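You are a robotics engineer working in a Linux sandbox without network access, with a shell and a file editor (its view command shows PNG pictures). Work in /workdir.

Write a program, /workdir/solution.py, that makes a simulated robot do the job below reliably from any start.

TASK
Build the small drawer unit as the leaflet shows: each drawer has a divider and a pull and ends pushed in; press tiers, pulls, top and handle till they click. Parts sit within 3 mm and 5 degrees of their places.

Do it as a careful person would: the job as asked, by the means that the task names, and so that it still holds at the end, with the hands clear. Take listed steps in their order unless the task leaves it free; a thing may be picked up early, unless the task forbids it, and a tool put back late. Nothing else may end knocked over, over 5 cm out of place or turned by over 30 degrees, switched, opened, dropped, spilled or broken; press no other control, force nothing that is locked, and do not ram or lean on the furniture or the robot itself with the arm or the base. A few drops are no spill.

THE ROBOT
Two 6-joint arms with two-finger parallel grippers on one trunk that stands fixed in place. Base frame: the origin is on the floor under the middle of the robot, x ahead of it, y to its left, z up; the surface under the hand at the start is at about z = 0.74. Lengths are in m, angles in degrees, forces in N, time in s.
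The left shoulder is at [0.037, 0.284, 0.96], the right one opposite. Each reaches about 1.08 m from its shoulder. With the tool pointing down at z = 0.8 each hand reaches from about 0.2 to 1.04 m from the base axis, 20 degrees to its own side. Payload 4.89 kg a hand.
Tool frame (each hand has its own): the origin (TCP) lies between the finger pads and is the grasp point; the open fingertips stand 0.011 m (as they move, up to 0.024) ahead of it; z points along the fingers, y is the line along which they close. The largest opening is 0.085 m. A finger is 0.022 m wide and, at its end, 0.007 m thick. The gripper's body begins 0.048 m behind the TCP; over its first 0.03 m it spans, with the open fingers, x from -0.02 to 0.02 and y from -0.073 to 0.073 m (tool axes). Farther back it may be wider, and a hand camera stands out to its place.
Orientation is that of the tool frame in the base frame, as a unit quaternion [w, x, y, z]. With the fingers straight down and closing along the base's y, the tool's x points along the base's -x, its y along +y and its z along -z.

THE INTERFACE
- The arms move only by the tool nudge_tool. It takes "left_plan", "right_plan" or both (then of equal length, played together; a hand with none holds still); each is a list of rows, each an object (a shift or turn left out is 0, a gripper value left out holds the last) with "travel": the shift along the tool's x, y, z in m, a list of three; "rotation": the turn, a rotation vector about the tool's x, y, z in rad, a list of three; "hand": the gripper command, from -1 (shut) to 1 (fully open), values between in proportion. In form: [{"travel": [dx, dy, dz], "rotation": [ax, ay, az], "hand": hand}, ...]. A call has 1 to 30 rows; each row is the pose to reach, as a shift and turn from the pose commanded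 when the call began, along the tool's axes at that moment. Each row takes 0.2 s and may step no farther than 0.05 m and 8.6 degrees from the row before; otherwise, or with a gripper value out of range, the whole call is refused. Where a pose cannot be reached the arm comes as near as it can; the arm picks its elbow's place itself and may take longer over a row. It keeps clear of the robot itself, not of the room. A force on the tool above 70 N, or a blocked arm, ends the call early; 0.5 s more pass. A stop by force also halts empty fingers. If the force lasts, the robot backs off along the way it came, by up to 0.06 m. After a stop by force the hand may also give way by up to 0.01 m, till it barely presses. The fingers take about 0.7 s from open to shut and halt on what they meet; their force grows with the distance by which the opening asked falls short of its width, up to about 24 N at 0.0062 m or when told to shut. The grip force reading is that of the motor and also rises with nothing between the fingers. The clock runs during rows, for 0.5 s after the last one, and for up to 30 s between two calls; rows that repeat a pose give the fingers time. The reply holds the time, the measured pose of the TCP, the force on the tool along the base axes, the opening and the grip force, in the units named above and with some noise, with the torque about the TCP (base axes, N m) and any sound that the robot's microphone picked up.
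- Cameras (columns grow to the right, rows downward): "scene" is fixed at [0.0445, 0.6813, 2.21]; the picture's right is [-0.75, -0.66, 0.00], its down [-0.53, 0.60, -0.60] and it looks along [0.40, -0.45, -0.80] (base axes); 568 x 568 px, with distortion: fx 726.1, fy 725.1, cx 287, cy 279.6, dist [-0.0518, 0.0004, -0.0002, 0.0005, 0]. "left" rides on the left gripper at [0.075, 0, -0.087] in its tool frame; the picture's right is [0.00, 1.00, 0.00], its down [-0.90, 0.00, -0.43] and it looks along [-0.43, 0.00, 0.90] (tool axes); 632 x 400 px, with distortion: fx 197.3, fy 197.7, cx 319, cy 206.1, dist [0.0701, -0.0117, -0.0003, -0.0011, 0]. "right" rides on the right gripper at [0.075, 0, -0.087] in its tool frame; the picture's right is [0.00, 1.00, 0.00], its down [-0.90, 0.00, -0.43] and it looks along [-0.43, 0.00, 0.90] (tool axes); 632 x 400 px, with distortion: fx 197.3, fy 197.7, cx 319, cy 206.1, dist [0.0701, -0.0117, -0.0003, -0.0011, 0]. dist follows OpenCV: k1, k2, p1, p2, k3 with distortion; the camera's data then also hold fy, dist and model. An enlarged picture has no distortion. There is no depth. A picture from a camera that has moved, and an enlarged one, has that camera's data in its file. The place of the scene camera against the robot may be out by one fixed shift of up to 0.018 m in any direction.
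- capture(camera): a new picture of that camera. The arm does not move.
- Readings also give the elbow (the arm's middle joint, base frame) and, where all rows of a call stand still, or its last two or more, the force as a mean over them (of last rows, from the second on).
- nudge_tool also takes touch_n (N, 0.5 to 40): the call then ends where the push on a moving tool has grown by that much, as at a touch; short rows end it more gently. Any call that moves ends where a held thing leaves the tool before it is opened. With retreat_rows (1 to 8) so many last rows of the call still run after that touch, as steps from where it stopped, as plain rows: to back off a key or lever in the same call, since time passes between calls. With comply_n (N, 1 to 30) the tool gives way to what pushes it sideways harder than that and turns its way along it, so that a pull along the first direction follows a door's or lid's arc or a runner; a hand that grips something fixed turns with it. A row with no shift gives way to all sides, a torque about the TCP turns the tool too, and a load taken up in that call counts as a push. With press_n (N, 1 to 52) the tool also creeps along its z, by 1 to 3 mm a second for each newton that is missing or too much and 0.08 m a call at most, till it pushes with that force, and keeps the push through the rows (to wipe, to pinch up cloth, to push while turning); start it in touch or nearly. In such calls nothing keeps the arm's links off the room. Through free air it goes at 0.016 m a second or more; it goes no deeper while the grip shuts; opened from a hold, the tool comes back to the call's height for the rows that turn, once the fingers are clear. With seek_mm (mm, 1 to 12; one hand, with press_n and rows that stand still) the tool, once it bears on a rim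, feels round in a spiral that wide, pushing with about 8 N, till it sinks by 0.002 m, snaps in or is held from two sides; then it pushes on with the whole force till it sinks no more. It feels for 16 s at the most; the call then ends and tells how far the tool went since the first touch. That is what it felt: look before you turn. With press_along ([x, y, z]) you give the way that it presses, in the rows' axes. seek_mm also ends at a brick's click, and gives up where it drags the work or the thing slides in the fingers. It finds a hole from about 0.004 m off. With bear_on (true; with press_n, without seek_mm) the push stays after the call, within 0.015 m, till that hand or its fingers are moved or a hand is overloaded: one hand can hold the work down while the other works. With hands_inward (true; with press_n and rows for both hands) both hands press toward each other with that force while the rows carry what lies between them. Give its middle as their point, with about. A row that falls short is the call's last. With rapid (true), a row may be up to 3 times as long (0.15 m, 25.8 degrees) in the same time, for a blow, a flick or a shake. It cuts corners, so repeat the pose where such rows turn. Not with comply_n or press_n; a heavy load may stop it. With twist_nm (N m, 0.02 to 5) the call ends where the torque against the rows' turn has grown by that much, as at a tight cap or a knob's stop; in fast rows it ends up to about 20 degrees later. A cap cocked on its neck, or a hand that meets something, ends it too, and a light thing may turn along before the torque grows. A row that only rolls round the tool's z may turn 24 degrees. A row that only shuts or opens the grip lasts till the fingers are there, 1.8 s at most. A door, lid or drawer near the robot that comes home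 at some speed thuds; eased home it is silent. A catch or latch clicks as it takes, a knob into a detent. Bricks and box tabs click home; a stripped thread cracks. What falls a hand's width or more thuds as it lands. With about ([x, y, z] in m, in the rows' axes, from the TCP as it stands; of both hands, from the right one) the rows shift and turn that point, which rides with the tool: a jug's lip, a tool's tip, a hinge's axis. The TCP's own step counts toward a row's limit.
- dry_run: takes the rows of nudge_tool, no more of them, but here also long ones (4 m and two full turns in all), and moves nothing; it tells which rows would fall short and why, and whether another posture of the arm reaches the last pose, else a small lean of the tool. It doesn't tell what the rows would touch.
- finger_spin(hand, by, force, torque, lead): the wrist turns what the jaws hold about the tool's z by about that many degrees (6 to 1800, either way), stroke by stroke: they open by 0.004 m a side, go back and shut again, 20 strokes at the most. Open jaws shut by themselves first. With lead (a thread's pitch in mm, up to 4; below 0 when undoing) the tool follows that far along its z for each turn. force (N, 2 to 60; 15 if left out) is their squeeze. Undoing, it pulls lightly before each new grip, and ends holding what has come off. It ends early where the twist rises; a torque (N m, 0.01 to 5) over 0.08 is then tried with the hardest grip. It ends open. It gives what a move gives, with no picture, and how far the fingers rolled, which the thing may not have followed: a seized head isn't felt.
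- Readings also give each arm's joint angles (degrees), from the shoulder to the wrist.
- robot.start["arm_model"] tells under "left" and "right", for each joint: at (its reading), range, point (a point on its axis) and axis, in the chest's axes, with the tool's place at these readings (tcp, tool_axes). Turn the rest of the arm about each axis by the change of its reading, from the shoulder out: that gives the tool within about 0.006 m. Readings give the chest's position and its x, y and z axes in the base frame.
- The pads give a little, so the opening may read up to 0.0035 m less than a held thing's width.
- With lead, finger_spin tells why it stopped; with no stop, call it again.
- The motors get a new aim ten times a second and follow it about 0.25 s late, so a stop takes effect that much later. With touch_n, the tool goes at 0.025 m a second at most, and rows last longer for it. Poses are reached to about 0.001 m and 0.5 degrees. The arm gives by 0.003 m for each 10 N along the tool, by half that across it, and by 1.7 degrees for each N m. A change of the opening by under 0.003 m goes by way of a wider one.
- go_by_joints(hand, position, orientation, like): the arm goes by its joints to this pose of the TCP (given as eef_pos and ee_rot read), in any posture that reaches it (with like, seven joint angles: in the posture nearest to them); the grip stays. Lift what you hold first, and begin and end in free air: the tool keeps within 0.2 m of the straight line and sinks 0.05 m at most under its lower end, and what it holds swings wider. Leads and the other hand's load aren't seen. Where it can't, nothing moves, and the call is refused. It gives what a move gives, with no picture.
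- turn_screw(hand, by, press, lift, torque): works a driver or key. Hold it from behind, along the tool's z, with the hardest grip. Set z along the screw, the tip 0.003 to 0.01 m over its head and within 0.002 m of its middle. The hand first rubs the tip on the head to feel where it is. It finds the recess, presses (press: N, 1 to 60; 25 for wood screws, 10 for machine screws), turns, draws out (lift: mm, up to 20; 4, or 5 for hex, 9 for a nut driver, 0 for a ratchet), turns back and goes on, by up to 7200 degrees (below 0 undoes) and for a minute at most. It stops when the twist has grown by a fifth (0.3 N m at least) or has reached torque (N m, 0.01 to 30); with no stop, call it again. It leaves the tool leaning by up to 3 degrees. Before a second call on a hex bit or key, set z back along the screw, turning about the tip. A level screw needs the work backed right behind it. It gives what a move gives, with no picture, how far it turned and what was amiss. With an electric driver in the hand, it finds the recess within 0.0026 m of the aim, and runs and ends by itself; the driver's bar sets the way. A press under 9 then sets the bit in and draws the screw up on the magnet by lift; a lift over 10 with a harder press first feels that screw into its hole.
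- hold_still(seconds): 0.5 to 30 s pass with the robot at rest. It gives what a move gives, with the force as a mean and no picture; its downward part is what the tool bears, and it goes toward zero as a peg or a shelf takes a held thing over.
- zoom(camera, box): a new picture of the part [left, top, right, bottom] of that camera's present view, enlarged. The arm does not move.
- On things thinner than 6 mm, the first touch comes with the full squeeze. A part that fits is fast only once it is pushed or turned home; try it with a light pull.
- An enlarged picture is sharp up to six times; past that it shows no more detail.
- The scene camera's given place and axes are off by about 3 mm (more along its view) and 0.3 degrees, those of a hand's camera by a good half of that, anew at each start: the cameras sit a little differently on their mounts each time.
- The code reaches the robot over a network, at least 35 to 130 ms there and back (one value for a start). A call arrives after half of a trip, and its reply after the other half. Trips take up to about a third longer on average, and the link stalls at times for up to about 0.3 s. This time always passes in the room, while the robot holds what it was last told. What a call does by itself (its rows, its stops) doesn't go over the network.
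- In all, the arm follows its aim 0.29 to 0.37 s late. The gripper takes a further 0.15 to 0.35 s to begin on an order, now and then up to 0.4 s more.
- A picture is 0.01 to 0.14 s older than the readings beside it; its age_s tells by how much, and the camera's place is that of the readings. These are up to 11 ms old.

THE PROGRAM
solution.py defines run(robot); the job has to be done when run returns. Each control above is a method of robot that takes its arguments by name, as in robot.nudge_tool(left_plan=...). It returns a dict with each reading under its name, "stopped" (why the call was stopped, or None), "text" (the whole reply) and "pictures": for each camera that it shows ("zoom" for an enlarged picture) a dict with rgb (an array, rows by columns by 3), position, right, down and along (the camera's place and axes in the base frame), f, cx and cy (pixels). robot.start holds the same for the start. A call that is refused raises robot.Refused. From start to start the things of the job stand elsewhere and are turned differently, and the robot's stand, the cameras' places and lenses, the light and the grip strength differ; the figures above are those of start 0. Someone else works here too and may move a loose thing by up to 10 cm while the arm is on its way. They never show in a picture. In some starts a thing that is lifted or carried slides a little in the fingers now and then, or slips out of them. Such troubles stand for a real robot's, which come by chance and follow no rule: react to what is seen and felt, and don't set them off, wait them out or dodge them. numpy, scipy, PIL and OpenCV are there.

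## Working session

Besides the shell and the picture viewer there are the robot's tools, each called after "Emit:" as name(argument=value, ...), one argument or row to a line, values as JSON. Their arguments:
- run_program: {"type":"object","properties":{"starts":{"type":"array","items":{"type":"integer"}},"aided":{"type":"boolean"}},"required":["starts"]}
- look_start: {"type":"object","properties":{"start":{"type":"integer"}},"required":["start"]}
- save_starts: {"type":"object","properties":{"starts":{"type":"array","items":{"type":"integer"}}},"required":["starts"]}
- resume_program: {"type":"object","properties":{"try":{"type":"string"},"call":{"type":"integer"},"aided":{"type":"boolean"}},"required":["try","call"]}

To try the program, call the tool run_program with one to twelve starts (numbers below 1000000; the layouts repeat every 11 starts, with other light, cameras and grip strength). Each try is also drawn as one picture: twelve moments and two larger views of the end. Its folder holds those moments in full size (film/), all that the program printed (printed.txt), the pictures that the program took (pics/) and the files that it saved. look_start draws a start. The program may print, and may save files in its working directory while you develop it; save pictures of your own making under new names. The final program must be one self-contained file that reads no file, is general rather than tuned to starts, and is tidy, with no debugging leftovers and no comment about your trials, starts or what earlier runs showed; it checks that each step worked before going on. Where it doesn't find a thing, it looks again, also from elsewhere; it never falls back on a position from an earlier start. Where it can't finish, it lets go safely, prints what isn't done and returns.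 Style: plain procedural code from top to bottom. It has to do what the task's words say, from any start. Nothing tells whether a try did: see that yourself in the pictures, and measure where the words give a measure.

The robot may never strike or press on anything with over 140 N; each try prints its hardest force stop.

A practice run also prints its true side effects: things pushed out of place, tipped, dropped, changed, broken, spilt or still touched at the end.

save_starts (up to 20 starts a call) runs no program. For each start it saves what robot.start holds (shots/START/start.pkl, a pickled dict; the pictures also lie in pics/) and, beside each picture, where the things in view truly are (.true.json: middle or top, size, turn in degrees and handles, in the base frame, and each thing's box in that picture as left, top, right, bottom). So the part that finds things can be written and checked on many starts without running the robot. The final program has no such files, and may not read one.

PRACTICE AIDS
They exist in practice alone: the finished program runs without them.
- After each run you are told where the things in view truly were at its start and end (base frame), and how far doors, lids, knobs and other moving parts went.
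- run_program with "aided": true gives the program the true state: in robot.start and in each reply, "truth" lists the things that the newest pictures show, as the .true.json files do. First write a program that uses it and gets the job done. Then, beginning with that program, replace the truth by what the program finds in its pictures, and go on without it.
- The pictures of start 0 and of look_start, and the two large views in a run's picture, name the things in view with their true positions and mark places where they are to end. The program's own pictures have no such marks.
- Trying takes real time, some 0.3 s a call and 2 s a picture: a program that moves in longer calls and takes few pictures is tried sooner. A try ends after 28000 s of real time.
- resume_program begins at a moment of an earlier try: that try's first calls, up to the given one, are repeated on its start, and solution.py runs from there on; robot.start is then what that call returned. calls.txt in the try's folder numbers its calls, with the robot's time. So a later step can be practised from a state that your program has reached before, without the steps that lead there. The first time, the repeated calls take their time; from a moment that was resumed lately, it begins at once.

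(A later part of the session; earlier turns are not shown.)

```bash
cd /workdir && cat dev/p3_move.py
```

```text
# ------------------------------------------------------------ keeping clear

@functools.lru_cache(maxsize=None)
def gripper_skin(millimetres):
    """Points on the gripper at an opening, and the extra room that each of them needs."""
    boxes, tip = gripper_boxes(millimetres * MM), tip_ahead(millimetres * MM)
    layers = [(boxes[boxes[:, 5] > tip - 0.01], 0.006, 0.0),
              (boxes[abs(boxes[:, 5] - tip + 0.04) < 0.01], 0.008, 0.0025),
              (boxes[boxes[:, 5] < tip - 0.05], 0.016, 0.005)]
    skins = [box_skin(some, step) for some, step, _ in layers]
    return np.vstack(skins), np.repeat([extra for _, _, extra in layers], [len(skin) for skin in skins])


def gap_to_parts(points, parts, within=0.03):
    gaps = np.full(len(points), within)
    for part in parts:
        local = carry(inverse(part["pose"]), points)
        near = ((local > part["shape"]["low"] - within) & (local < part["shape"]["high"] + within)).all(1)
        if near.any():
            gaps[near] = np.minimum(gaps[near], box_distance(local[near], part["shape"]["boxes"]))
    return gaps


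def gap_to_room(points):
    """The distance from what stands on the table and is no part."""
    heights = points[:, 2] - world["table"]
    levels = np.clip(heights / MAP_STEP, 0, world["room"].shape[2] - 1).astype(int)
    return np.hypot(map_value(world["room"], points, levels), np.maximum(0, heights - MAP_HEIGHT)) - 0.008


def arm_balls(hand, tool):
    """The arm and its hand as balls: their middles and radii."""
    joints = posture(hand, tool)[2]
    links = [np.linspace(a, b, count) for a, b, count in zip(joints, joints[1:], (8, 3, 3, 3))]
    radii = np.r_[[0.05] * 8, [0.06] * 6, [0.045] * 3, 0.075, 0.035, 0.04]
    return np.vstack(links + [carry(tool, [(0, 0, -0.07), (0, 0, -0.005), (0.082, 0, -0.106)])]), radii


def clearance(tool, opening, parts, load=None):
    """How near the hand, its wrist and its load come to the table, the room and the given parts."""
    points, extra = gripper_skin(round(opening / MM))
    if load is not None:
        points = np.vstack([points, carry(load["grip"], load["shape"]["skin"])])
        extra = np.r_[extra, np.zeros(len(points) - len(extra))]
    points = carry(tool, points)
    gaps = np.minimum(np.minimum(points[:, 2] - world["table"], gap_to_room(points)), gap_to_parts(points, parts))
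    wrist = carry(tool, [(0, 0, -0.16), (0, 0, -0.2), (0, 0, -0.25)])
    return min((gaps - extra).min(), gap_to_room(wrist).min() - 0.05, gap_to_parts(wrist, parts, 0.1).min() - 0.05)


def gap_between_arms(hand, tool, other_tool):
    balls = []
    for each, frame in ((hand, tool), (OTHER[hand], other_tool)):
        middles, radii = arm_balls(each, frame)
        load = world["held"][each]
        if load is not None:
            skin = carry(frame @ load["grip"], load["shape"]["skin"][::7])
            middles, radii = np.vstack([middles, skin]), np.r_[radii, np.full(len(skin), 0.01)]
        balls.append((middles, radii))
    (first, first_radii), (second, second_radii) = balls
    return (np.linalg.norm(first[:, None] - second, axis=2) - first_radii[:, None] - second_radii).min()


def strain(hand, tool):
    """A cost that rises toward the arm's limits, and is endless beyond them."""
    spare, roll, _ = posture(hand, tool)
    cost = np.maximum(0, 0.04 - spare) / 0.02 + np.maximum(0, np.abs(roll) - 100) / 100
    return np.where((spare < LEAST_SPARE) | (spare > 0.5) | (np.abs(roll) > 165), np.inf, cost)


# ------------------------------------------------------------------ routes

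def lean_and_yaw(tool):
    """A tool's turn as a lean, a rotation vector that is level, after a yaw."""
    axis = np.cross(-UP, tool[:3, 2])
    lean = axis / (np.linalg.norm(axis) + 1e-12) * np.arccos(np.clip(-tool[2, 2], -1, 1))
    return lean, yaw_of(Rotation.from_rotvec(-lean).as_matrix() @ tool[:3, :3] @ DOWN)


def sweep(hand, start, goal):
    """Rows along a straight line, with the wrist rolling the way that keeps it inside its range."""
    (start_lean, start_yaw), (goal_lean, goal_yaw) = lean_and_yaw(start), lean_and_yaw(goal)
    options = []
    for yaw in wrapped(goal_yaw - start_yaw) + np.array([0, -360, 360]):
        angle = np.hypot(yaw, np.degrees(np.linalg.norm(goal_lean - start_lean)))
        count = int(max(np.ceil(apart(start, goal)[0] / 0.04), np.ceil(angle / 7.5), 1))
        path = [pose(start[:3, 3] + share * (goal[:3, 3] - start[:3, 3]),
                     Rotation.from_rotvec(start_lean + share * (goal_lean - start_lean)).as_matrix()
                     @ tool_axes(start_yaw + share * yaw)) for share in np.arange(1, count + 1) / count]
        over_the_stop = np.abs(np.diff([posture(hand, tool)[1] for tool in [start] + path])).max() > 180
        options.append((over_the_stop, abs(yaw), path))
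        if not over_the_stop:
            break
    return min(options, key=lambda option: option[:2])[2]


def within_reach(hand, tool):
    out = np.r_[tool[:2, 3] - world["arms"][hand]["base"][:2], 0]
    return shifted(tool, out / np.linalg.norm(out) * min(0, 1.1 * (posture(hand, tool)[0] - 0.9 * LEAST_SPARE)))


def route(hand, goal, opening):
    """The lowest path up, across and down to the goal that keeps clear of everything, or None."""
    start, load = world["aim"][hand], world["held"][hand]
    parts = others_than(load)
    needs = [min(0.012, clearance(end, opening, parts, load) - 0.002) for end in (start, goal)]
    lowest = min(start[2, 3], goal[2, 3])
    for height in (lowest, *(max(start[2, 3], goal[2, 3]) + np.array([0, 0.025, 0.05, 0.08, 0.12, 0.17, 0.23]))):
        tops = [within_reach(hand, shifted(end, max(0, height - end[2, 3]) * UP)) for end in (start, goal)]
        across = [within_reach(hand, tool) for tool in sweep(hand, *tops)]
        path, last = [], start
        for tool in straight(start, tops[0]) + across + straight(tops[1], goal):
            if apart(last, tool)[0] > 0.2 * MM or apart(last, tool)[1] > 0.05:
                path += straight(last, tool, 0.048, 8.3)
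                last = tool
        checks = [start] + path
        checks = checks[1:] + [between(a, b, 0.5) for a, b in zip(checks, checks[1:])]
        if all(clearance(tool, opening, parts, load) >= min(
                need + 0.3 * np.linalg.norm((tool - end)[:2, 3]) + 0.002 * max(0, apart(tool, end)[1] - 2)
                for need, end in zip(needs + [0.012], (start, goal, tool))) for tool in checks):
            return path[:-1] + [between(([start] + path)[-2], goal, 0.8), goal] if path else [goal]
    return None


def resting_tool(hand):
    return pose((0.6, 0.4 * SIDE[hand], world["table"] + 0.32), tool_axes(0))


def travel(hand, goal, opening=None):
    """Takes a hand to a pose in free air; the other hand gives way first if it has to."""
    other = OTHER[hand]
    path = route(hand, goal, max(opening_of(hand), opening or 0))
    if path is None:
        raise RuntimeError("no free way for the %s hand" % hand)
    if min(gap_between_arms(hand, tool, world["aim"][other]) for tool in path) < 0.03:
        retreat = route(other, resting_tool(other), opening_of(other))
        if retreat is None or play({other: retreat}):
            raise RuntimeError("the %s hand could not give way" % other)
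    stopped = play({hand: path}, opening)
    if stopped:
        raise RuntimeError("the %s hand was stopped on its way: %s" % (hand, stopped))


def viewpoint(hand, parts, earlier=()):
    """The cost and the pose of a hand whose camera sees the parts well, unlike in earlier pictures, or None."""
    point = np.mean([centre_of(part) for part in parts], axis=0)
    other = OTHER[hand]
    lens = {"hand": hand, "f": 200.0, "cx": 316, "cy": 200, "rgb": np.zeros((400, 632))}
    options, tilts = [], (25, 0, -15, 45) if earlier else (25, 0)
    for distance, tilt, yaw in itertools.product((0.31, 0.36, 0.42), tilts, range(0, 360, 30)):
        tool = viewing_pose(point, yaw, tilt, distance)
        if (np.isinf(strain(hand, tool)) or SIDE[hand] * tool[1, 3] < -0.18
                or gap_between_arms(hand, tool, world["aim"][other]) < 0.05
                or clearance(tool, opening_of(hand), others_than()) < 0.015):
            continue
        view = dict(lens, tools={hand: tool, other: tool_at(other)})
        shares = [len(edge_samples([part], np.eye(4), view, 4)[0]) * 4 / len(part["shape"]["points"]) for part in parts]
        shift, angle = apart(world["aim"][hand], tool)
        sameness = sum(np.exp(6 * (camera_of(view)[:3, 2] @ camera_of(picture)[:3, 2] - 1)) for picture in earlier)
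        effort = 0.3 * shift + 0.001 * angle + 0.2 * strain(hand, tool)
        sight = 0.3 * np.log(np.array(shares) + 0.02).mean() + 0.004 * tilt * (not earlier) - 2 * distance
        options.append((effort - sight + sameness, tool))
    return min(options, key=lambda option: option[0], default=None)


def watch(hand, parts):
    best = viewpoint(hand, parts)
    if best:
        travel(hand, best[1])


# ------------------------------------------------------------------ grasps

def pinch_sites(kind):
    """Where fingertips may close on an upright part: their middle in mm, the axis, the width, and a cost."""
    sites = {
        "tier": [((side * 47.5, y, 18), 0, 3, abs(y) / 30) for side in (-1, 1) for y in (4, -16, 24)]
        + [((x, 63.5, 18), 1, 3, 0.3 + abs(x) / 30) for x in (0, -20, 20)],
        "drawer": [((x, -61.8, 7), 1, 2.4, abs(x) / 30) for x in (0, -24, 24)]
        + [((x, 61.8, 10), 1, 2.4, 1 + abs(x) / 30) for x in (0, -20, 20)]
        + [((side * 43.8, y, 10), 0, 2.4, abs(y) / 30) for side in (-1, 1) for y in (-10, -30, 34)],
        "pull": [((0, 0, 3), 1, 24, 0), ((0, -9.5, 3), 0, 13.3, 2), ((0, 7, 3), 0, 31.8, 1)],
        "divider": [((x, 0, 14), 1, 2.9, abs(x) / 15) for x in (0, -12, 12, -22, 22)] + [((0, 0, 21), 1, 2.9, 3)],
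        "tray": [((x, side * 63.5, 5), 1, 3, abs(x) / 30) for side in (-1, 1) for x in (0, -20, 20)]
        + [((side * 47.5, y, 5), 0, 3, abs(y) / 40) for side in (-1, 1) for y in (-22, 22)],
        "handle": [((0, 0, 19), 0, 71.4, 0)] + [((x, 0, 27), 1, 10.6, 3 + abs(x) / 15) for x in (0, -12, 12)]}
    return sites[kind]


def rescue_sites(kind):
    """Where a fallen part may be pinched, from whatever side: the middle in mm, the axis, the width."""
    posts = [((x, y, 8), 1, 12) for x in (-62.5, 62.5) for y in (-59, 59)]
    sites = {
        "tier": posts + [((side * 47.5, y, z), 0, 3) for side in (-1, 1) for y in (-25, 0, 25) for z in (22, 32)]
        + [((x, 63.5, 26), 1, 3) for x in (-22, 0, 22)] + [((x, -48, 1.5), 2, 3) for x in (-20, 20)],
        "drawer": [((side * 43.8, y, 18), 0, 2.4) for side in (-1, 1) for y in (-35, -10, 36)]
        + [((x, side * 61.8, 14), 1, 2.4) for side in (-1, 1) for x in (-22, 0, 22)],
        "pull": [((0, 7, 9), 0, 31.8), ((0, -5, 9), 0, 13.5), ((0, 0, 9), 1, 24), ((0, -3, 9), 2, 17.8)],
        "divider": [((x, 0, 15), 2, 30) for x in (-30, -20, -10, 10, 20, 30)]
        + [((x, 0, 15), 1, 2.9) for x in (-28, 0, 28)],
        "tray": posts + [((x, side * 63.5, 8), 1, 3) for side in (-1, 1) for x in (-22, 0, 22)]
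        + [((side * 47.5, y, 8), 0, 3) for side in (-1, 1) for y in (-25, 25)],
        "handle": [((0, 0, 28), 0, 71.4), ((0, 0, 36), 1, 10.6), ((0, 0, 36), 2, 9.3)]}
    return sites[kind]


def make_grasps(kind, trials):
    """The trials (the fingertips' middle, the tool's axes, a width and a cost) at which the open fingers fit."""
    grasps = []
    for tip, axes, width, cost in trials:
        opening = min(FULL_OPENING, (width + 11) * MM)
        tool = pose(tip * MM - axes[:, 2] * tip_ahead(width * MM), axes)
        points, extra = gripper_skin(round(opening / MM))
        if (box_distance(carry(tool, points), SHAPES[kind]["boxes"]) - extra / 2).min() > 0.0012:
            grasps.append({"tool": tool, "width": width * MM, "opening": opening, "cost": cost})
    return grasps


@functools.lru_cache(maxsize=None)
def grasps_of(kind):
    """The tool poses, in the part's frame, at which an upright part is taken."""
    trials = []
    for (point, axis, width, cost), yaw, tilt in itertools.product(pinch_sites(kind), (0, 180), range(-60, 61, 5)):
        tip = point + 9 * abs(np.sin(np.radians(tilt))) * UP
        trials.append((tip, tool_axes(yaw + 90 * (axis == 0), tilt), width, cost))
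    return make_grasps(kind, trials)


@functools.lru_cache(maxsize=None)
def rescue_grasps_of(kind, flat):
    """Grasps on a fallen part. A flat one is aimed at higher up, since the fingertips then feel their way down."""
    trials = []
    for (point, axis, width), side, angle in itertools.product(rescue_sites(kind), (-1, 1), range(0, 360, 15)):
        across = side * np.eye(3)[axis]
        along = turn(across, angle) @ np.roll(across, 1)
        axes = np.c_[np.cross(across, along), across, along]
        trials += [(point + depth * along, axes, width, 2 - depth / 3) for depth in (-1.5, 2, 5)[not flat:]]
    return make_grasps(kind, trials)


def loose_grasps_on(part):
    """Grasps round the whole of a part from any side, which can only serve to shift it."""
    shape, trials = part["shape"], []
    for yaw, tilt, aside in itertools.product(range(0, 360, 15), range(-40, 41, 20), (-8, 0, 8)):
        axes = part["pose"][:3, :3].T @ tool_axes(yaw, tilt)
        across = (shape["skin"] - shape["middle"]) / MM @ axes[:, 1]
        if np.ptp(across) < 70:
            tip = shape["middle"] / MM + axes @ (aside, (across.min() + across.max()) / 2, 1)
            trials.append((tip, axes, np.ptp(across) - 3, abs(aside) / 8))
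    return make_grasps(part["kind"], trials)


def lies_flat(part):
    return bool(np.ptp(carry(part["pose"], part["shape"]["corners"])[:, 2]) < 0.009)


def lifted(part, place, tool):
    """The tool drawn up along its pads, till its fingertips are over the part at that place and all loose parts."""
    top = max(carry(place, part["shape"]["corners"])[:, 2].max() + 0.012, world["table"] + 0.068)
    way = UP - tool[2, 1] * tool[:3, 1]
    return shifted(tool, way / max(way[2], 0.3) * max(0.02, top - carry(tool, gripper_skin(20)[0])[:, 2].min()))


def fingers_fit(part, place, grasp, parts):
    """Whether the open hand gets down to its grasp on a part at that place, and up again."""
    tool = place @ grasp["tool"]
    top, with_part = lifted(part, place, tool), parts + [dict(part, pose=place)]
    return all(clearance(between(tool, top, share), grasp["opening"], with_part if share else parts) > 0.0016
               for share in (0, 0.3, 0.6, 1))


def ways_to_pick(part, rescue, grasps=None):
    """The hands that may take a part, their grasps, and what each pair costs. Setbacks shuffle the costs a little."""
    if holder_of(part):
        return [holder_of(part)], [dict(part["grasp"], tool=inverse(part["grip"]))], np.zeros((1, 1))
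    if grasps is None:
        grasps = grasps_of(part["kind"]) + (rescue_grasps_of(part["kind"], lies_flat(part)) if rescue else [])
    grasps = [grasp for grasp in grasps if lean_of(part["pose"] @ grasp["tool"]) < 62]
    picks = part["pose"] @ np.reshape([grasp["tool"] for grasp in grasps], (-1, 4, 4))
    either = np.array([grasp["cost"] for grasp in grasps]) + lean_of(picks) / 20
    costs = np.array([either + 2 * np.maximum(0, -SIDE[hand] * picks[:, 1, 3])
                      + np.maximum(strain(hand, picks), strain(hand, shifted(picks, 0.07 * UP))) for hand in HANDS])
    return HANDS, grasps, costs + world["rng"].random(costs.shape) * max(0, world["setbacks"] - 1)


def picks_of(part, grasps=None):
    """The hands and grasps, the best first, at which the fingers get at a part however it lies."""
    hands, grasps, costs = ways_to_pick(part, True, grasps)
    for h, g in zip(*np.unravel_index(np.argsort(costs, axis=None), costs.shape)):
        if np.isinf(costs[h, g]):
            break
        if holder_of(part) or fingers_fit(part, part["pose"], grasps[g], others_than(part)):
            yield hands[h], grasps[g]


def plan_move(part, places, steepest=62, on_the_way=np.eye(4), extra=0.0, rescue=False):
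    """The best hand, grasp and place for taking a part to one of the places, or None."""
    hands, grasps, pick_costs = ways_to_pick(part, rescue)
    tools = np.reshape([grasp["tool"] for grasp in grasps], (-1, 4, 4))
    picks, puts = part["pose"] @ tools, np.array(places)[:, None] @ tools
    hovers = (np.array(places) @ on_the_way)[:, None] @ tools
    swings = np.arccos(np.clip(((picks[..., :3, :3] * puts[..., :3, :3]).sum((-1, -2)) - 1) / 2, -1, 1))
    leans = np.where(lean_of(puts) < steepest + 12 * bool(holder_of(part)), lean_of(puts), np.inf)
    costs = np.array([cost + np.reshape(extra, (-1, 1)) + swings / 7 + leans / 30
                      + np.maximum(strain(hand, puts), strain(hand, shifted(hovers, 0.06 * UP)))
                      for hand, cost in zip(hands, pick_costs)])
    parts, can_pick, tests = others_than(part), {}, 0
    for index in np.argsort(costs, axis=None):
        h, p, g = np.unravel_index(index, costs.shape)
        if np.isinf(costs[h, p, g]) or tests > 600:
            break
        if g not in can_pick:
            can_pick[g] = holder_of(part) or fingers_fit(part, part["pose"], grasps[g], parts)
        if can_pick[g]:
            tests += 1
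            if all(fingers_fit(part, place, grasps[g], parts) for place in (places[p], places[p] @ on_the_way)):
                return {"hand": hands[h], "grasp": grasps[g], "place": places[p], "cost": costs[h, p, g]}
    return None


def hands_fit(part, first, second, gap=0.007):
    """Whether one hand can come to its grasp on a part, and leave it again, while the other one holds its own."""
    for still, moving in ((first, second), (second, first)):
        points, boxes = gripper_skin(round(moving["opening"] / MM))[0], gripper_boxes(still["opening"])
        for back in (0, 0.015, 0.04, 0.08):
            skin = carry(moving["tool"] @ pose(-back * UP), points)
            if (box_distance(carry(inverse(still["tool"]), skin), boxes).min() < gap
                    or back and box_distance(skin, part["shape"]["boxes"]).min() < 0.0016):
                return False
    return True


def meeting_place(part, giver, first, second):
    """A pose of the part in the air at which both hands, each from its own side, have their grasps on it, or None."""
    places = np.tile(np.eye(4), (20000, 1, 1))
    places[:, :3, :3] = Rotation.random(len(places), 0).as_matrix()
    middles = world["rng"].uniform((0.68, -0.2, 0.12), (0.9, 0.2, 0.34), (len(places), 3)) + world["table"] * UP
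    places[:, :3, 3] = middles - places[:, :3, :3] @ part["shape"]["middle"]
    costs = 6 * middles[:, 2] + 30 * np.maximum(0, 0.12 - table_margin(middles))
    for hand, grasp in ((giver, first), (OTHER[giver], second)):
        tools = places @ grasp["tool"]
        costs += strain(hand, tools) + strain(hand, tools @ pose(-0.15 * UP)) + (lean_of(tools) / 45) ** 2
        costs[(lean_of(tools) > 72) | (SIDE[hand] * tools[:, 1, 2] > -0.3)] = np.inf
    load, parts = dict(part, grip=inverse(first["tool"])), others_than(part)
    for index in np.argsort(costs)[:40]:
        gaps = (clearance(places[index] @ grasp["tool"], grasp["opening"], parts, held)
                for grasp, held in ((first, load), (second, None)))
        if np.isfinite(costs[index]) and min(gaps) > 0.02:
            return places[index]
    return None


def plan_handover(part):
    """A way to pick a part up as it lies and to pass it to the other hand, which takes it by its top, or None."""
    seconds = [grasp for grasp in grasps_of(part["kind"]) if round(lean_of(grasp["tool"])) in (0, 15, 30, 45)]
    seconds.sort(key=lambda grasp: grasp["cost"] + lean_of(grasp["tool"]) / 12)
    for (hand, first), second in itertools.product(itertools.islice(picks_of(part), 40), seconds):
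        if -0.8 < second["tool"][:3, 2] @ first["tool"][:3, 2] < 0.6 and hands_fit(part, first, second):
            place = meeting_place(part, hand, first, second)
            if place is not None:
                return {"hand": hand, "grasp": first, "place": place, "second": second}
    return None
```

```bash
cd /workdir && cat dev/p1_base.py
```

```text
"""Builds the small drawer unit of the leaflet.

The parts are found by matching their edges in the hand cameras' pictures. The
grey tier is set where both arms reach it, and the other parts follow in the
leaflet's order. Poses are 4 x 4 matrices in the base frame; a part's own frame
lies at the middle of its underside, with its front toward -y.
"""
import collections
import functools
import itertools

import cv2
import numpy as np
from scipy import ndimage
from scipy.optimize import least_squares
from scipy.spatial.transform import Rotation

MM = 0.001
HANDS = ("left", "right")
SIDE = {"left": 1.0, "right": -1.0}
OTHER = {"left": "right", "right": "left"}
UP = np.array([0.0, 0.0, 1.0])
DOWN = np.diag([-1.0, 1.0, -1.0])
FULL_OPENING = 0.085
AREA = (0.54, 1.24, -0.66, 0.54)
LEAST_SPARE = 0.004
MAP_STEP = 0.005
MAP_HEIGHT = 0.27
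SYMMETRIC = ("divider", "tray", "handle")
TWO_FACED = ("tier", "drawer", "rack")
HOLLOW = ("tier", "drawer", "tray")
STEADY = ("tier", "drawer", "tray", "pull")
CAMERA_AT = np.array([0.075, 0.0, -0.087])
CAMERA_AXES = np.array([[0, 1, 0], [-0.9026, 0, -0.4305], [-0.4305, 0, 0.9026]]).T

world = {}


# ---------------------------------------------------------------- geometry

def turn(axis, degrees):
    return Rotation.from_rotvec(np.radians(degrees) * np.asarray(axis, float)).as_matrix()


def pose(position=(0, 0, 0), axes=np.eye(3)):
    result = np.eye(4)
    result[:3, :3] = axes
    result[:3, 3] = position
    return result


def upright(x, y, z, yaw):
    return pose((x, y, z), turn(UP, yaw))


def shifted(frame, shift):
    return pose(shift) @ frame


def inverse(frame):
    return pose(-frame[:3, :3].T @ frame[:3, 3], frame[:3, :3].T)


def carry(frame, points):
    return np.asarray(points) @ frame[:3, :3].T + frame[:3, 3]


def screw(step):
    """The pose that a shift and a rotation vector, six numbers in all, lead to."""
    return pose(step[:3], Rotation.from_rotvec(step[3:]).as_matrix())


def unscrew(frame):
    return np.r_[frame[:3, 3], Rotation.from_matrix(frame[:3, :3]).as_rotvec()]


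def yaw_of(frame):
    return np.degrees(np.arctan2(frame[1, 0] - frame[0, 1], frame[0, 0] + frame[1, 1]))


def lean_of(tools):
    """How far one or many tools point away from straight down, in degrees."""
    return np.degrees(np.arccos(np.clip(-tools[..., 2, 2], -1, 1)))


def spun(frame, centre, axis, degrees):
    return pose(centre, turn(axis, degrees)) @ pose(-np.asarray(centre)) @ frame


def wrapped(degrees):
    return (degrees + 180) % 360 - 180


def apart(first, second):
    """The distance and the angle in degrees between two poses."""
    step = unscrew(inverse(first) @ second)
    return np.linalg.norm(step[:3]), np.degrees(np.linalg.norm(step[3:]))


def between(first, second, share):
    return first @ screw(share * unscrew(inverse(first) @ second))


def box_distance(points, boxes):
    """The distance of each point from the nearest box, below zero inside one."""
    out = np.maximum(boxes[None, :, 0::2] - points[:, None], points[:, None] - boxes[None, :, 1::2])
    return (np.linalg.norm(np.maximum(out, 0), axis=2) + np.minimum(out.max(2), 0)).min(1)


def box_edges(box):
    edges = []
    for axis in range(3):
        for a in (0, 1):
            for b in (0, 1):
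                end = np.zeros((2, 3))
                end[:, axis] = box[2 * axis:2 * axis + 2]
                end[:, (axis + 1) % 3] = box[2 * ((axis + 1) % 3) + a]
                end[:, (axis + 2) % 3] = box[2 * ((axis + 2) % 3) + b]
                edges.append(end)
    return edges


def box_skin(boxes, step):
    """Points all over the faces of the boxes."""
    points = []
    for box in boxes:
        ticks = [np.linspace(low, high, int((high - low) / step) + 2) for low, high in box.reshape(3, 2)]
        grid = np.stack(np.meshgrid(*ticks, indexing="ij"), -1).reshape(-1, 3)
        points.append(grid[((grid == box[0::2]) | (grid == box[1::2])).any(1)])
    return np.vstack(points)


# ------------------------------------------------------ shapes of the parts

def mirrored(boxes, axis):
    twins = np.array(boxes, float)
    twins[:, [2 * axis, 2 * axis + 1]] = -twins[:, [2 * axis + 1, 2 * axis]]
    return [tuple(box) for box in boxes] + [tuple(box) for box in twins]


def arc(x, y, z, radius, start=0, end=360):
    angles = np.radians(np.arange(start, end + 1, 22.5))
    points = np.c_[x + radius * np.cos(angles), y + radius * np.sin(angles), z + 0 * angles]
    return list(zip(points[:-1], points[1:]))


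def make_shape(boxes, cores=(), lines=(), rods=(), step=2.0, keep=None):
    """Edge samples of a part, from measures in mm.

    boxes show their creases, cores only hide things, lines are further edges,
    and rods (start, end, radius) are cylinders with an outline.
    """
    solid = np.array(list(boxes) + list(cores), float)
    edges = [(edge, 0, True) for box in boxes for edge in box_edges(box)]
    edges += [(np.array(line, float), 0, False) for line in lines]
    edges += [(np.array([start, end], float), side * radius, False) for start, end, radius in rods for side in (-1, 1)]
    samples = []
    for (start, end), radius, crease in edges:
        length = np.linalg.norm(end - start)
        count = max(1, round(length / step))
        points = start + (end - start) * ((np.arange(count) + 0.5) / count)[:, None]
        along = (end - start) / length
        if crease:
            u, v = np.roll(along, 1), np.roll(along, 2)
            filled = sum(box_distance(points + 0.02 * (a * u + b * v), solid) < 0 for a in (-1, 1) for b in (-1, 1))
            points = points[filled % 2 == 1]
        samples += [np.r_[point, along, radius] for point in points if keep is None or keep(point)]
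    shuffled = np.random.default_rng(0).permutation
    samples = shuffled(np.unique(np.round(samples, 4), axis=0))
    low, high = solid[:, 0::2].min(0) * MM, solid[:, 1::2].max(0) * MM
    return {"points": samples[:, :3] * MM, "along": samples[:, 3:6], "radius": samples[:, 6] * MM,
            "boxes": solid * MM, "skin": box_skin(solid * MM, 0.011),
            "probes": shuffled(box_skin(solid * MM, 0.004))[:70], "low": low, "high": high,
            "middle": (low + high) / 2, "corners": box_skin(np.c_[low, high].reshape(1, 6), 1.0)}


def make_shapes():
    pegs = [(x, y) for x in (-52, 52) for y in (-59, 59)]
    tier = make_shape(
        [(-46, 46, -65, 62, 0, 3), (-46, 46, 62, 65, 0, 44)]
        + mirrored([(46, 49, -53, 53, 0, 44)] + mirrored([(46, 58, 53, 65, 0, 44)], 1), 0),
        cores=[(x - 2, x + 2, y - 2, y + 2, 44, 50) for x, y in pegs],
        rods=[((x, y, 44), (x, y, 48), 2.9) for x, y in pegs])
    drawer = make_shape(
        [(-45, 45, -63, 63, 0, 2.4), (-42.6, 42.6, 60.6, 63, 2.4, 36), (-42.6, 42.6, -63, -60.6, 2.4, 26)]
        + mirrored([(42.6, 45, -63, 63, 2.4, 36), (12.3, 42.6, -63, -60.6, 26, 36),
                    (38.6, 42.6, 7.9, 10.3, 2.4, 35), (38.6, 42.6, 13.9, 16.3, 2.4, 35)], 0),
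        keep=lambda point: abs(point[2] - 2.4) > 0.1)
    flanges = [(-15.9, 15.9, *span)
               for span in ((3.6, 4.8, 0, 18), (4.8, 6.1, 3, 18), (9.5, 10.8, 3, 18), (10.8, 12, 0, 18))]
    pull = make_shape(
        flanges + [(-11.9, 11.9, 6.1, 9.5, 8, 18)],
        cores=[(-6.3, 6.3, -7, 3.6, 0, 17.4), (-4.4, 4.4, -10.6, -7, 0, 17.4)],
        lines=[line for z in (0, 17.5) for line in
               [((-6.9, 3.6, z), (-6.5, -6.5, z)), ((6.9, 3.6, z), (6.5, -6.5, z)), ((-1, -12, z), (1, -12, z))]
               + arc(-1, -6.5, z, 5.5, 180, 270) + arc(1, -6.5, z, 5.5, 270, 360)]
        + [((-11.9, y, 18), (11.9, y, 18)) for y in (6.1, 9.5)],
        rods=[((x, -6.5, 0.5), (x, -6.5, 17), 5.5) for x in (-1, 1)], step=0.8,
        keep=lambda point: not (4 < point[1] < 11 and 0.1 < point[2] < 3.1))
    divider = make_shape([(-41.8, 41.8, -1.45, 1.45, 0, 30)], step=1.2)
    tray = make_shape(
        [(-46, 46, -62, 62, 0, 3)] + mirrored([(-46, 46, 62, 65, 0, 16)], 1)
        + mirrored([(46, 49, -53, 53, 0, 16)] + mirrored([(46, 58, 53, 65, 0, 16)], 1), 0),
        cores=mirrored([(24, 36, -2.4, 2.4, 3, 13), (27.6, 32.4, -6, 6, 3, 13), (25.5, 34.5, -4.5, 4.5, 3, 13)], 0),
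        lines=[line for x in (-30, 30) for radius in (6.55, 2.85) for line in arc(x, 0, 13.2, radius)],
        rods=[((x, 0, 4), (x, 0, 13), 6.5) for x in (-30, 30)])
    posts = [(x, low, high, radius) for x in (-30, 30) for low, high, radius in ((9, 31.4, 5.5), (0, 9, 2.5))]
    bar = [np.array(corner) for corner in itertools.product((-34, 34), (-3.3, 3.3), (33.4, 38.7))]
    handle = make_shape(
        [], cores=[(-36, 36, -3.3, 3.3, 33.4, 38.7), (-34, 34, -5.3, 5.3, 33.4, 38.7), (-34, 34, -3.3, 3.3, 31.4, 40.7)]
        + [(x - a * radius, x + a * radius, -b * radius, b * radius, low, high + 2)
           for x, low, high, radius in posts for a, b in ((0.88, 0.42), (0.42, 0.88))],
        lines=[line for x, low, _, radius in posts for line in arc(x, 0, low, radius)],
        rods=[((x, 0, low), (x, 0, high), radius) for x, low, high, radius in posts]
        + [(a, b, 2) for a, b in itertools.combinations(bar, 2) if (a != b).sum() == 1], step=1.2)
    rack = make_shape([(-40, 40, -20, 130, 0, 16)])
    return {"tier": tier, "drawer": drawer, "pull": pull, "divider": divider, "tray": tray,
            "handle": handle, "rack": rack}


SHAPES = make_shapes()


def widened(shape, border):
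    return shape["corners"] + border * np.sign(shape["corners"] - shape["middle"])


def tip_ahead(opening):
    """How far the fingertips stand ahead of the TCP."""
    return 0.0243 + 0.057 * (np.cos(np.arcsin(opening / 0.114 - 0.096)) - 1)


def gripper_boxes(opening):
    half, tip = opening / 2 / MM, tip_ahead(opening) / MM
    fingers = [(-8, 8, half, half + 7, tip - 5, tip), (-11, 11, half, half + 7, tip - 38, tip - 5),
               (-8, 8, half + 7, half + 14, tip - 40, tip - 7), (-16, 16, half, half + 15, tip - 56, tip - 39),
               (-14, 14, half + 15, half + 32, tip - 56, tip - 45),
               (-20, 20, half / 2, 48 + half * 0.6, -66, tip - 56)]
    body = [(-20, 20, -64 - half / 4, 64 + half / 4, -100, -66), (-22, 22, -32, 32, -66, -48),
            (-40, 40, -42, 42, -150, -70), (-66, -40, -22, 22, -135, -85), (60, 104, -22, 22, -128, -84)]
    return np.array(mirrored(fingers, 1) + body, float) * MM


# ------------------------------------------------------ what rests on what

def new_part(name, kind, colour):
    """A part of the job.

    It is placed once it belongs to the unit, fast once it has clicked onto its
    base, and astray from when it has fallen till it is picked up again. Since it
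    was last picked up it has been along its trail, and searched for in vain.
    """
    part = {"name": name, "kind": kind, "colour": colour, "shape": SHAPES[kind], "trail": [], "searched": [],
            "pose": None, "last": None, "base": None, "placed": False, "fast": False, "astray": False}
    world["parts"].append(part)
    return part


def named(name):
    return next(part for part in world["parts"] if part["name"] == name)


def mounted_on(base):
    return [part for part in world["parts"] if part["base"] is base]


def holder_of(part):
    return next((hand for hand in HANDS if world["held"][hand] is part), None)


def centre_of(part):
    return carry(part["pose"], part["shape"]["middle"])


def put(part, place):
    """Notes where a part is, or None if that isn't known; what rests on it goes along."""
    part["pose"] = place
    for rider in mounted_on(part):
        put(rider, None if place is None else place @ rider["seat"])


def lose(part):
    part["trail"] += list(np.linspace(part["trail"][0], centre_of(part), 20)) if holder_of(part) else [centre_of(part)]
    part.update(last=part["pose"], base=None)
    put(part, None)


def mount(part, base, seat):
    part.update(base=base, seat=seat)
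    put(part, None if base["pose"] is None else base["pose"] @ seat)


def with_riders(part, place, only_fast=False):
    """Copies of a part and of what rests on it, as they would stand with the part at that place."""
    return [dict(part, pose=place)] + [copy for rider in mounted_on(part) if rider["fast"] or not only_fast
                                       for copy in with_riders(rider, place @ rider["seat"], only_fast)]


def others_than(*parts):
    return [other for other in world["parts"] if other["pose"] is not None
            and all(other["name"] != part["name"] for part in parts if part is not None)]


# ---------------------------------------------------------------- the arms

def measure_arm(model, chest):
    """Link lengths of an arm, from the robot's own description."""
    point, axis = np.array(model["point"]), np.array(model["axis"])
    normal = axis[1]
    wrist = point[5] + axis[5] * ((point[6] - point[5]) @ axis[5])

    def length(vector):
        return np.linalg.norm(vector - normal * (vector @ normal))

    return {"base": np.r_[point[0, :2], point[1, 2]] + chest, "aside": (wrist - point[0]) @ normal,
            "upper": length(point[3] - point[1]), "fore": length(point[4] - point[3]),
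            "link": length(wrist - point[4]), "hand": np.linalg.norm(wrist - model["tcp"])}


def posture(hand, tool):
    """The reach left over at one or many tool poses, the wrist's roll in degrees, and the arm's joints."""
    arm = world["arms"][hand]
    wrist = tool[..., :3, 3] - arm["hand"] * tool[..., :3, 2]
    x, y = wrist[..., 0] - arm["base"][0], wrist[..., 1] - arm["base"][1]
    azimuth = np.arctan2(y, x) - np.arcsin(arm["aside"] / np.maximum(np.hypot(x, y), 0.2))
    normal = np.stack([-np.sin(azimuth), np.cos(azimuth), 0 * azimuth], -1)
    link = np.cross(tool[..., :3, 2], normal)
    link /= np.linalg.norm(link, axis=-1, keepdims=True)
    knuckle = wrist - arm["link"] * link
    span = knuckle - arm["aside"] * normal - arm["base"]
    stretch = np.linalg.norm(span, axis=-1, keepdims=True)
    roll = np.degrees(np.arctan2((link * tool[..., :3, 1]).sum(-1), -(link * tool[..., :3, 0]).sum(-1)))
    forward = np.minimum(arm["upper"], (stretch ** 2 + arm["upper"] ** 2 - arm["fore"] ** 2) / (2 * stretch))
    upward = np.sqrt(arm["upper"] ** 2 - forward ** 2)
    elbow = arm["base"] + (span * forward + np.cross(span, normal) * upward) / stretch
    joints = [elbow, arm["base"] + span, knuckle, wrist, wrist + 0.1 * tool[..., :3, 2]]
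    return arm["upper"] + arm["fore"] - stretch[..., 0], roll, joints


def tool_at(hand):
    w, x, y, z = world["reply"][hand + "_ee_rot"]
    return pose(world["reply"][hand + "_eef_pos"], Rotation.from_quat([x, y, z, w]).as_matrix())


def opening_of(hand):
    return float(np.clip(world["reply"][hand + "_opening"], 0, FULL_OPENING))


def force_on(hand):
    reply = world["reply"]
    return np.array(reply.get(hand + "_mean force", reply[hand + "_force"]))


def listen(reply):
    sounds = reply["text"].partition("heard:")[2].partition("\n")[0]
    world["clicks"] += ("snap" in sounds or "click" in sounds) - ("pop" in sounds)


def note(reply):
    world["reply"] = reply
    for hand, part in world["held"].items():
        if part is not None:
            part["pose"] = tool_at(hand) @ part["grip"]
    listen(reply)


def play(paths, opening=None, **options):
    """Takes each hand through its list of poses, one a row. Returns why it stopped early, or None.

    Rows count from the commanded pose, which is not reported: it is kept as the
    hand's aim and drawn toward the readings by as much as it is in doubt.
    """
    count = max(len(path) for path in paths.values())
    count += count > 1 and not options
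    paths = {hand: list(path) + [path[-1]] * (count - len(path)) for hand, path in paths.items()}
    done = 0
    while done < count:
        size = 1
        while size < min(30, count - done) and all(
                apart(world["aim"][hand], path[done + size])[1] < 170 for hand, path in paths.items()):
            size += 1
        plans = {}
        for hand, path in paths.items():
            steps = [unscrew(inverse(world["aim"][hand]) @ tool) for tool in path[done:done + size]]
            plans[hand + "_plan"] = [{"travel": step[:3].tolist(), "rotation": step[3:].tolist()} for step in steps]
            if opening is not None:
                plans[hand + "_plan"][0]["hand"] = float(2 * opening / FULL_OPENING - 1)
        note(world["robot"].nudge_tool(**plans, **options))
        stopped = world["reply"]["stopped"]
        astray = [hand for hand, path in paths.items()
                  if not follow_aim(hand, [world["aim"][hand]] + path[done:done + size], stopped, options)]
        if stopped or astray:
            return stopped or "the arm fell short"
        done += size
    return None


def follow_aim(hand, path, stopped, options):
    """Updates a hand's aim after a call. Returns whether the aim is still known."""
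    tool = tool_at(hand)
    aim = path[-1]
    if stopped and "lies on the row's line" in stopped:
        dense = [between(a, b, share) for a, b in zip(path, path[1:]) for share in np.linspace(0, 1, 9)]
        aim = min(dense, key=lambda point: np.linalg.norm(point[:3, 3] - tool[:3, 3]))
        stopped = None
    distance, angle = apart(aim, tool)
    loaded = np.linalg.norm(force_on(hand)) > 2.5
    if stopped or distance > (0.03 if loaded else 0.007) or angle > 3:
        world["aim"][hand], world["doubt"][hand] = tool, (2 * MM) ** 2
        return False
    if apart(path[0], aim)[0] > MM and not loaded and not (options and world["reply"]["stopped"]):
        last_step = max(apart(a, b)[0] for a, b in zip(path[-3:], path[-3:][1:]))
        doubt = world["doubt"][hand] + (0.15 * MM + 0.002 * apart(path[0], aim)[0]) ** 2
        trust = doubt / (doubt + (0.55 * MM + 0.05 * last_step) ** 2)
        aim, world["doubt"][hand] = between(aim, tool, trust), (1 - trust) * doubt
    world["aim"][hand] = aim
    return True


def straight(start, goal, step=0.04, degrees=7.5):
    distance, angle = apart(start, goal)
    count = int(max(np.ceil(distance / step), np.ceil(angle / degrees), 1))
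    return [between(start, goal, (k + 1) / count) for k in range(count)]


def go(hand, goal, step=0.04, **options):
    return play({hand: straight(world["aim"][hand], goal, step)}, **options)


def set_fingers(hand, opening):
    return play({hand: [world["aim"][hand]]}, opening=opening)


def tool_axes(yaw, tilt=0.0):
    """Fingers down, turned by yaw and then tipped away from the camera's side by tilt."""
    return turn(UP, yaw) @ turn((0, -1, 0), tilt) @ DOWN


def viewing_pose(point, yaw, tilt, distance):
    axes = tool_axes(yaw, tilt)
    return pose(point - axes @ (CAMERA_AT + distance * CAMERA_AXES[:, 2]), axes)


def begin(robot):
    world.clear()
    start = robot.start
    world.update(robot=robot, reply=start, clicks=0, table=0.74, parts=[], held=dict.fromkeys(HANDS),
                 tint={}, room=np.ones((1, 1, 1)), calibrated=False, setbacks=0, rng=np.random.default_rng(0))
    world["arms"] = {hand: measure_arm(start["arm_model"][hand], np.array(start["chest position"])) for hand in HANDS}
    world["aim"] = {hand: tool_at(hand) for hand in HANDS}
    world["doubt"] = dict.fromkeys(HANDS, (0.4 * MM) ** 2)
    world["mount"] = {hand: np.zeros(6) for hand in HANDS}
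    world["lens"] = {hand: start["pictures"][hand] for hand in HANDS}
```

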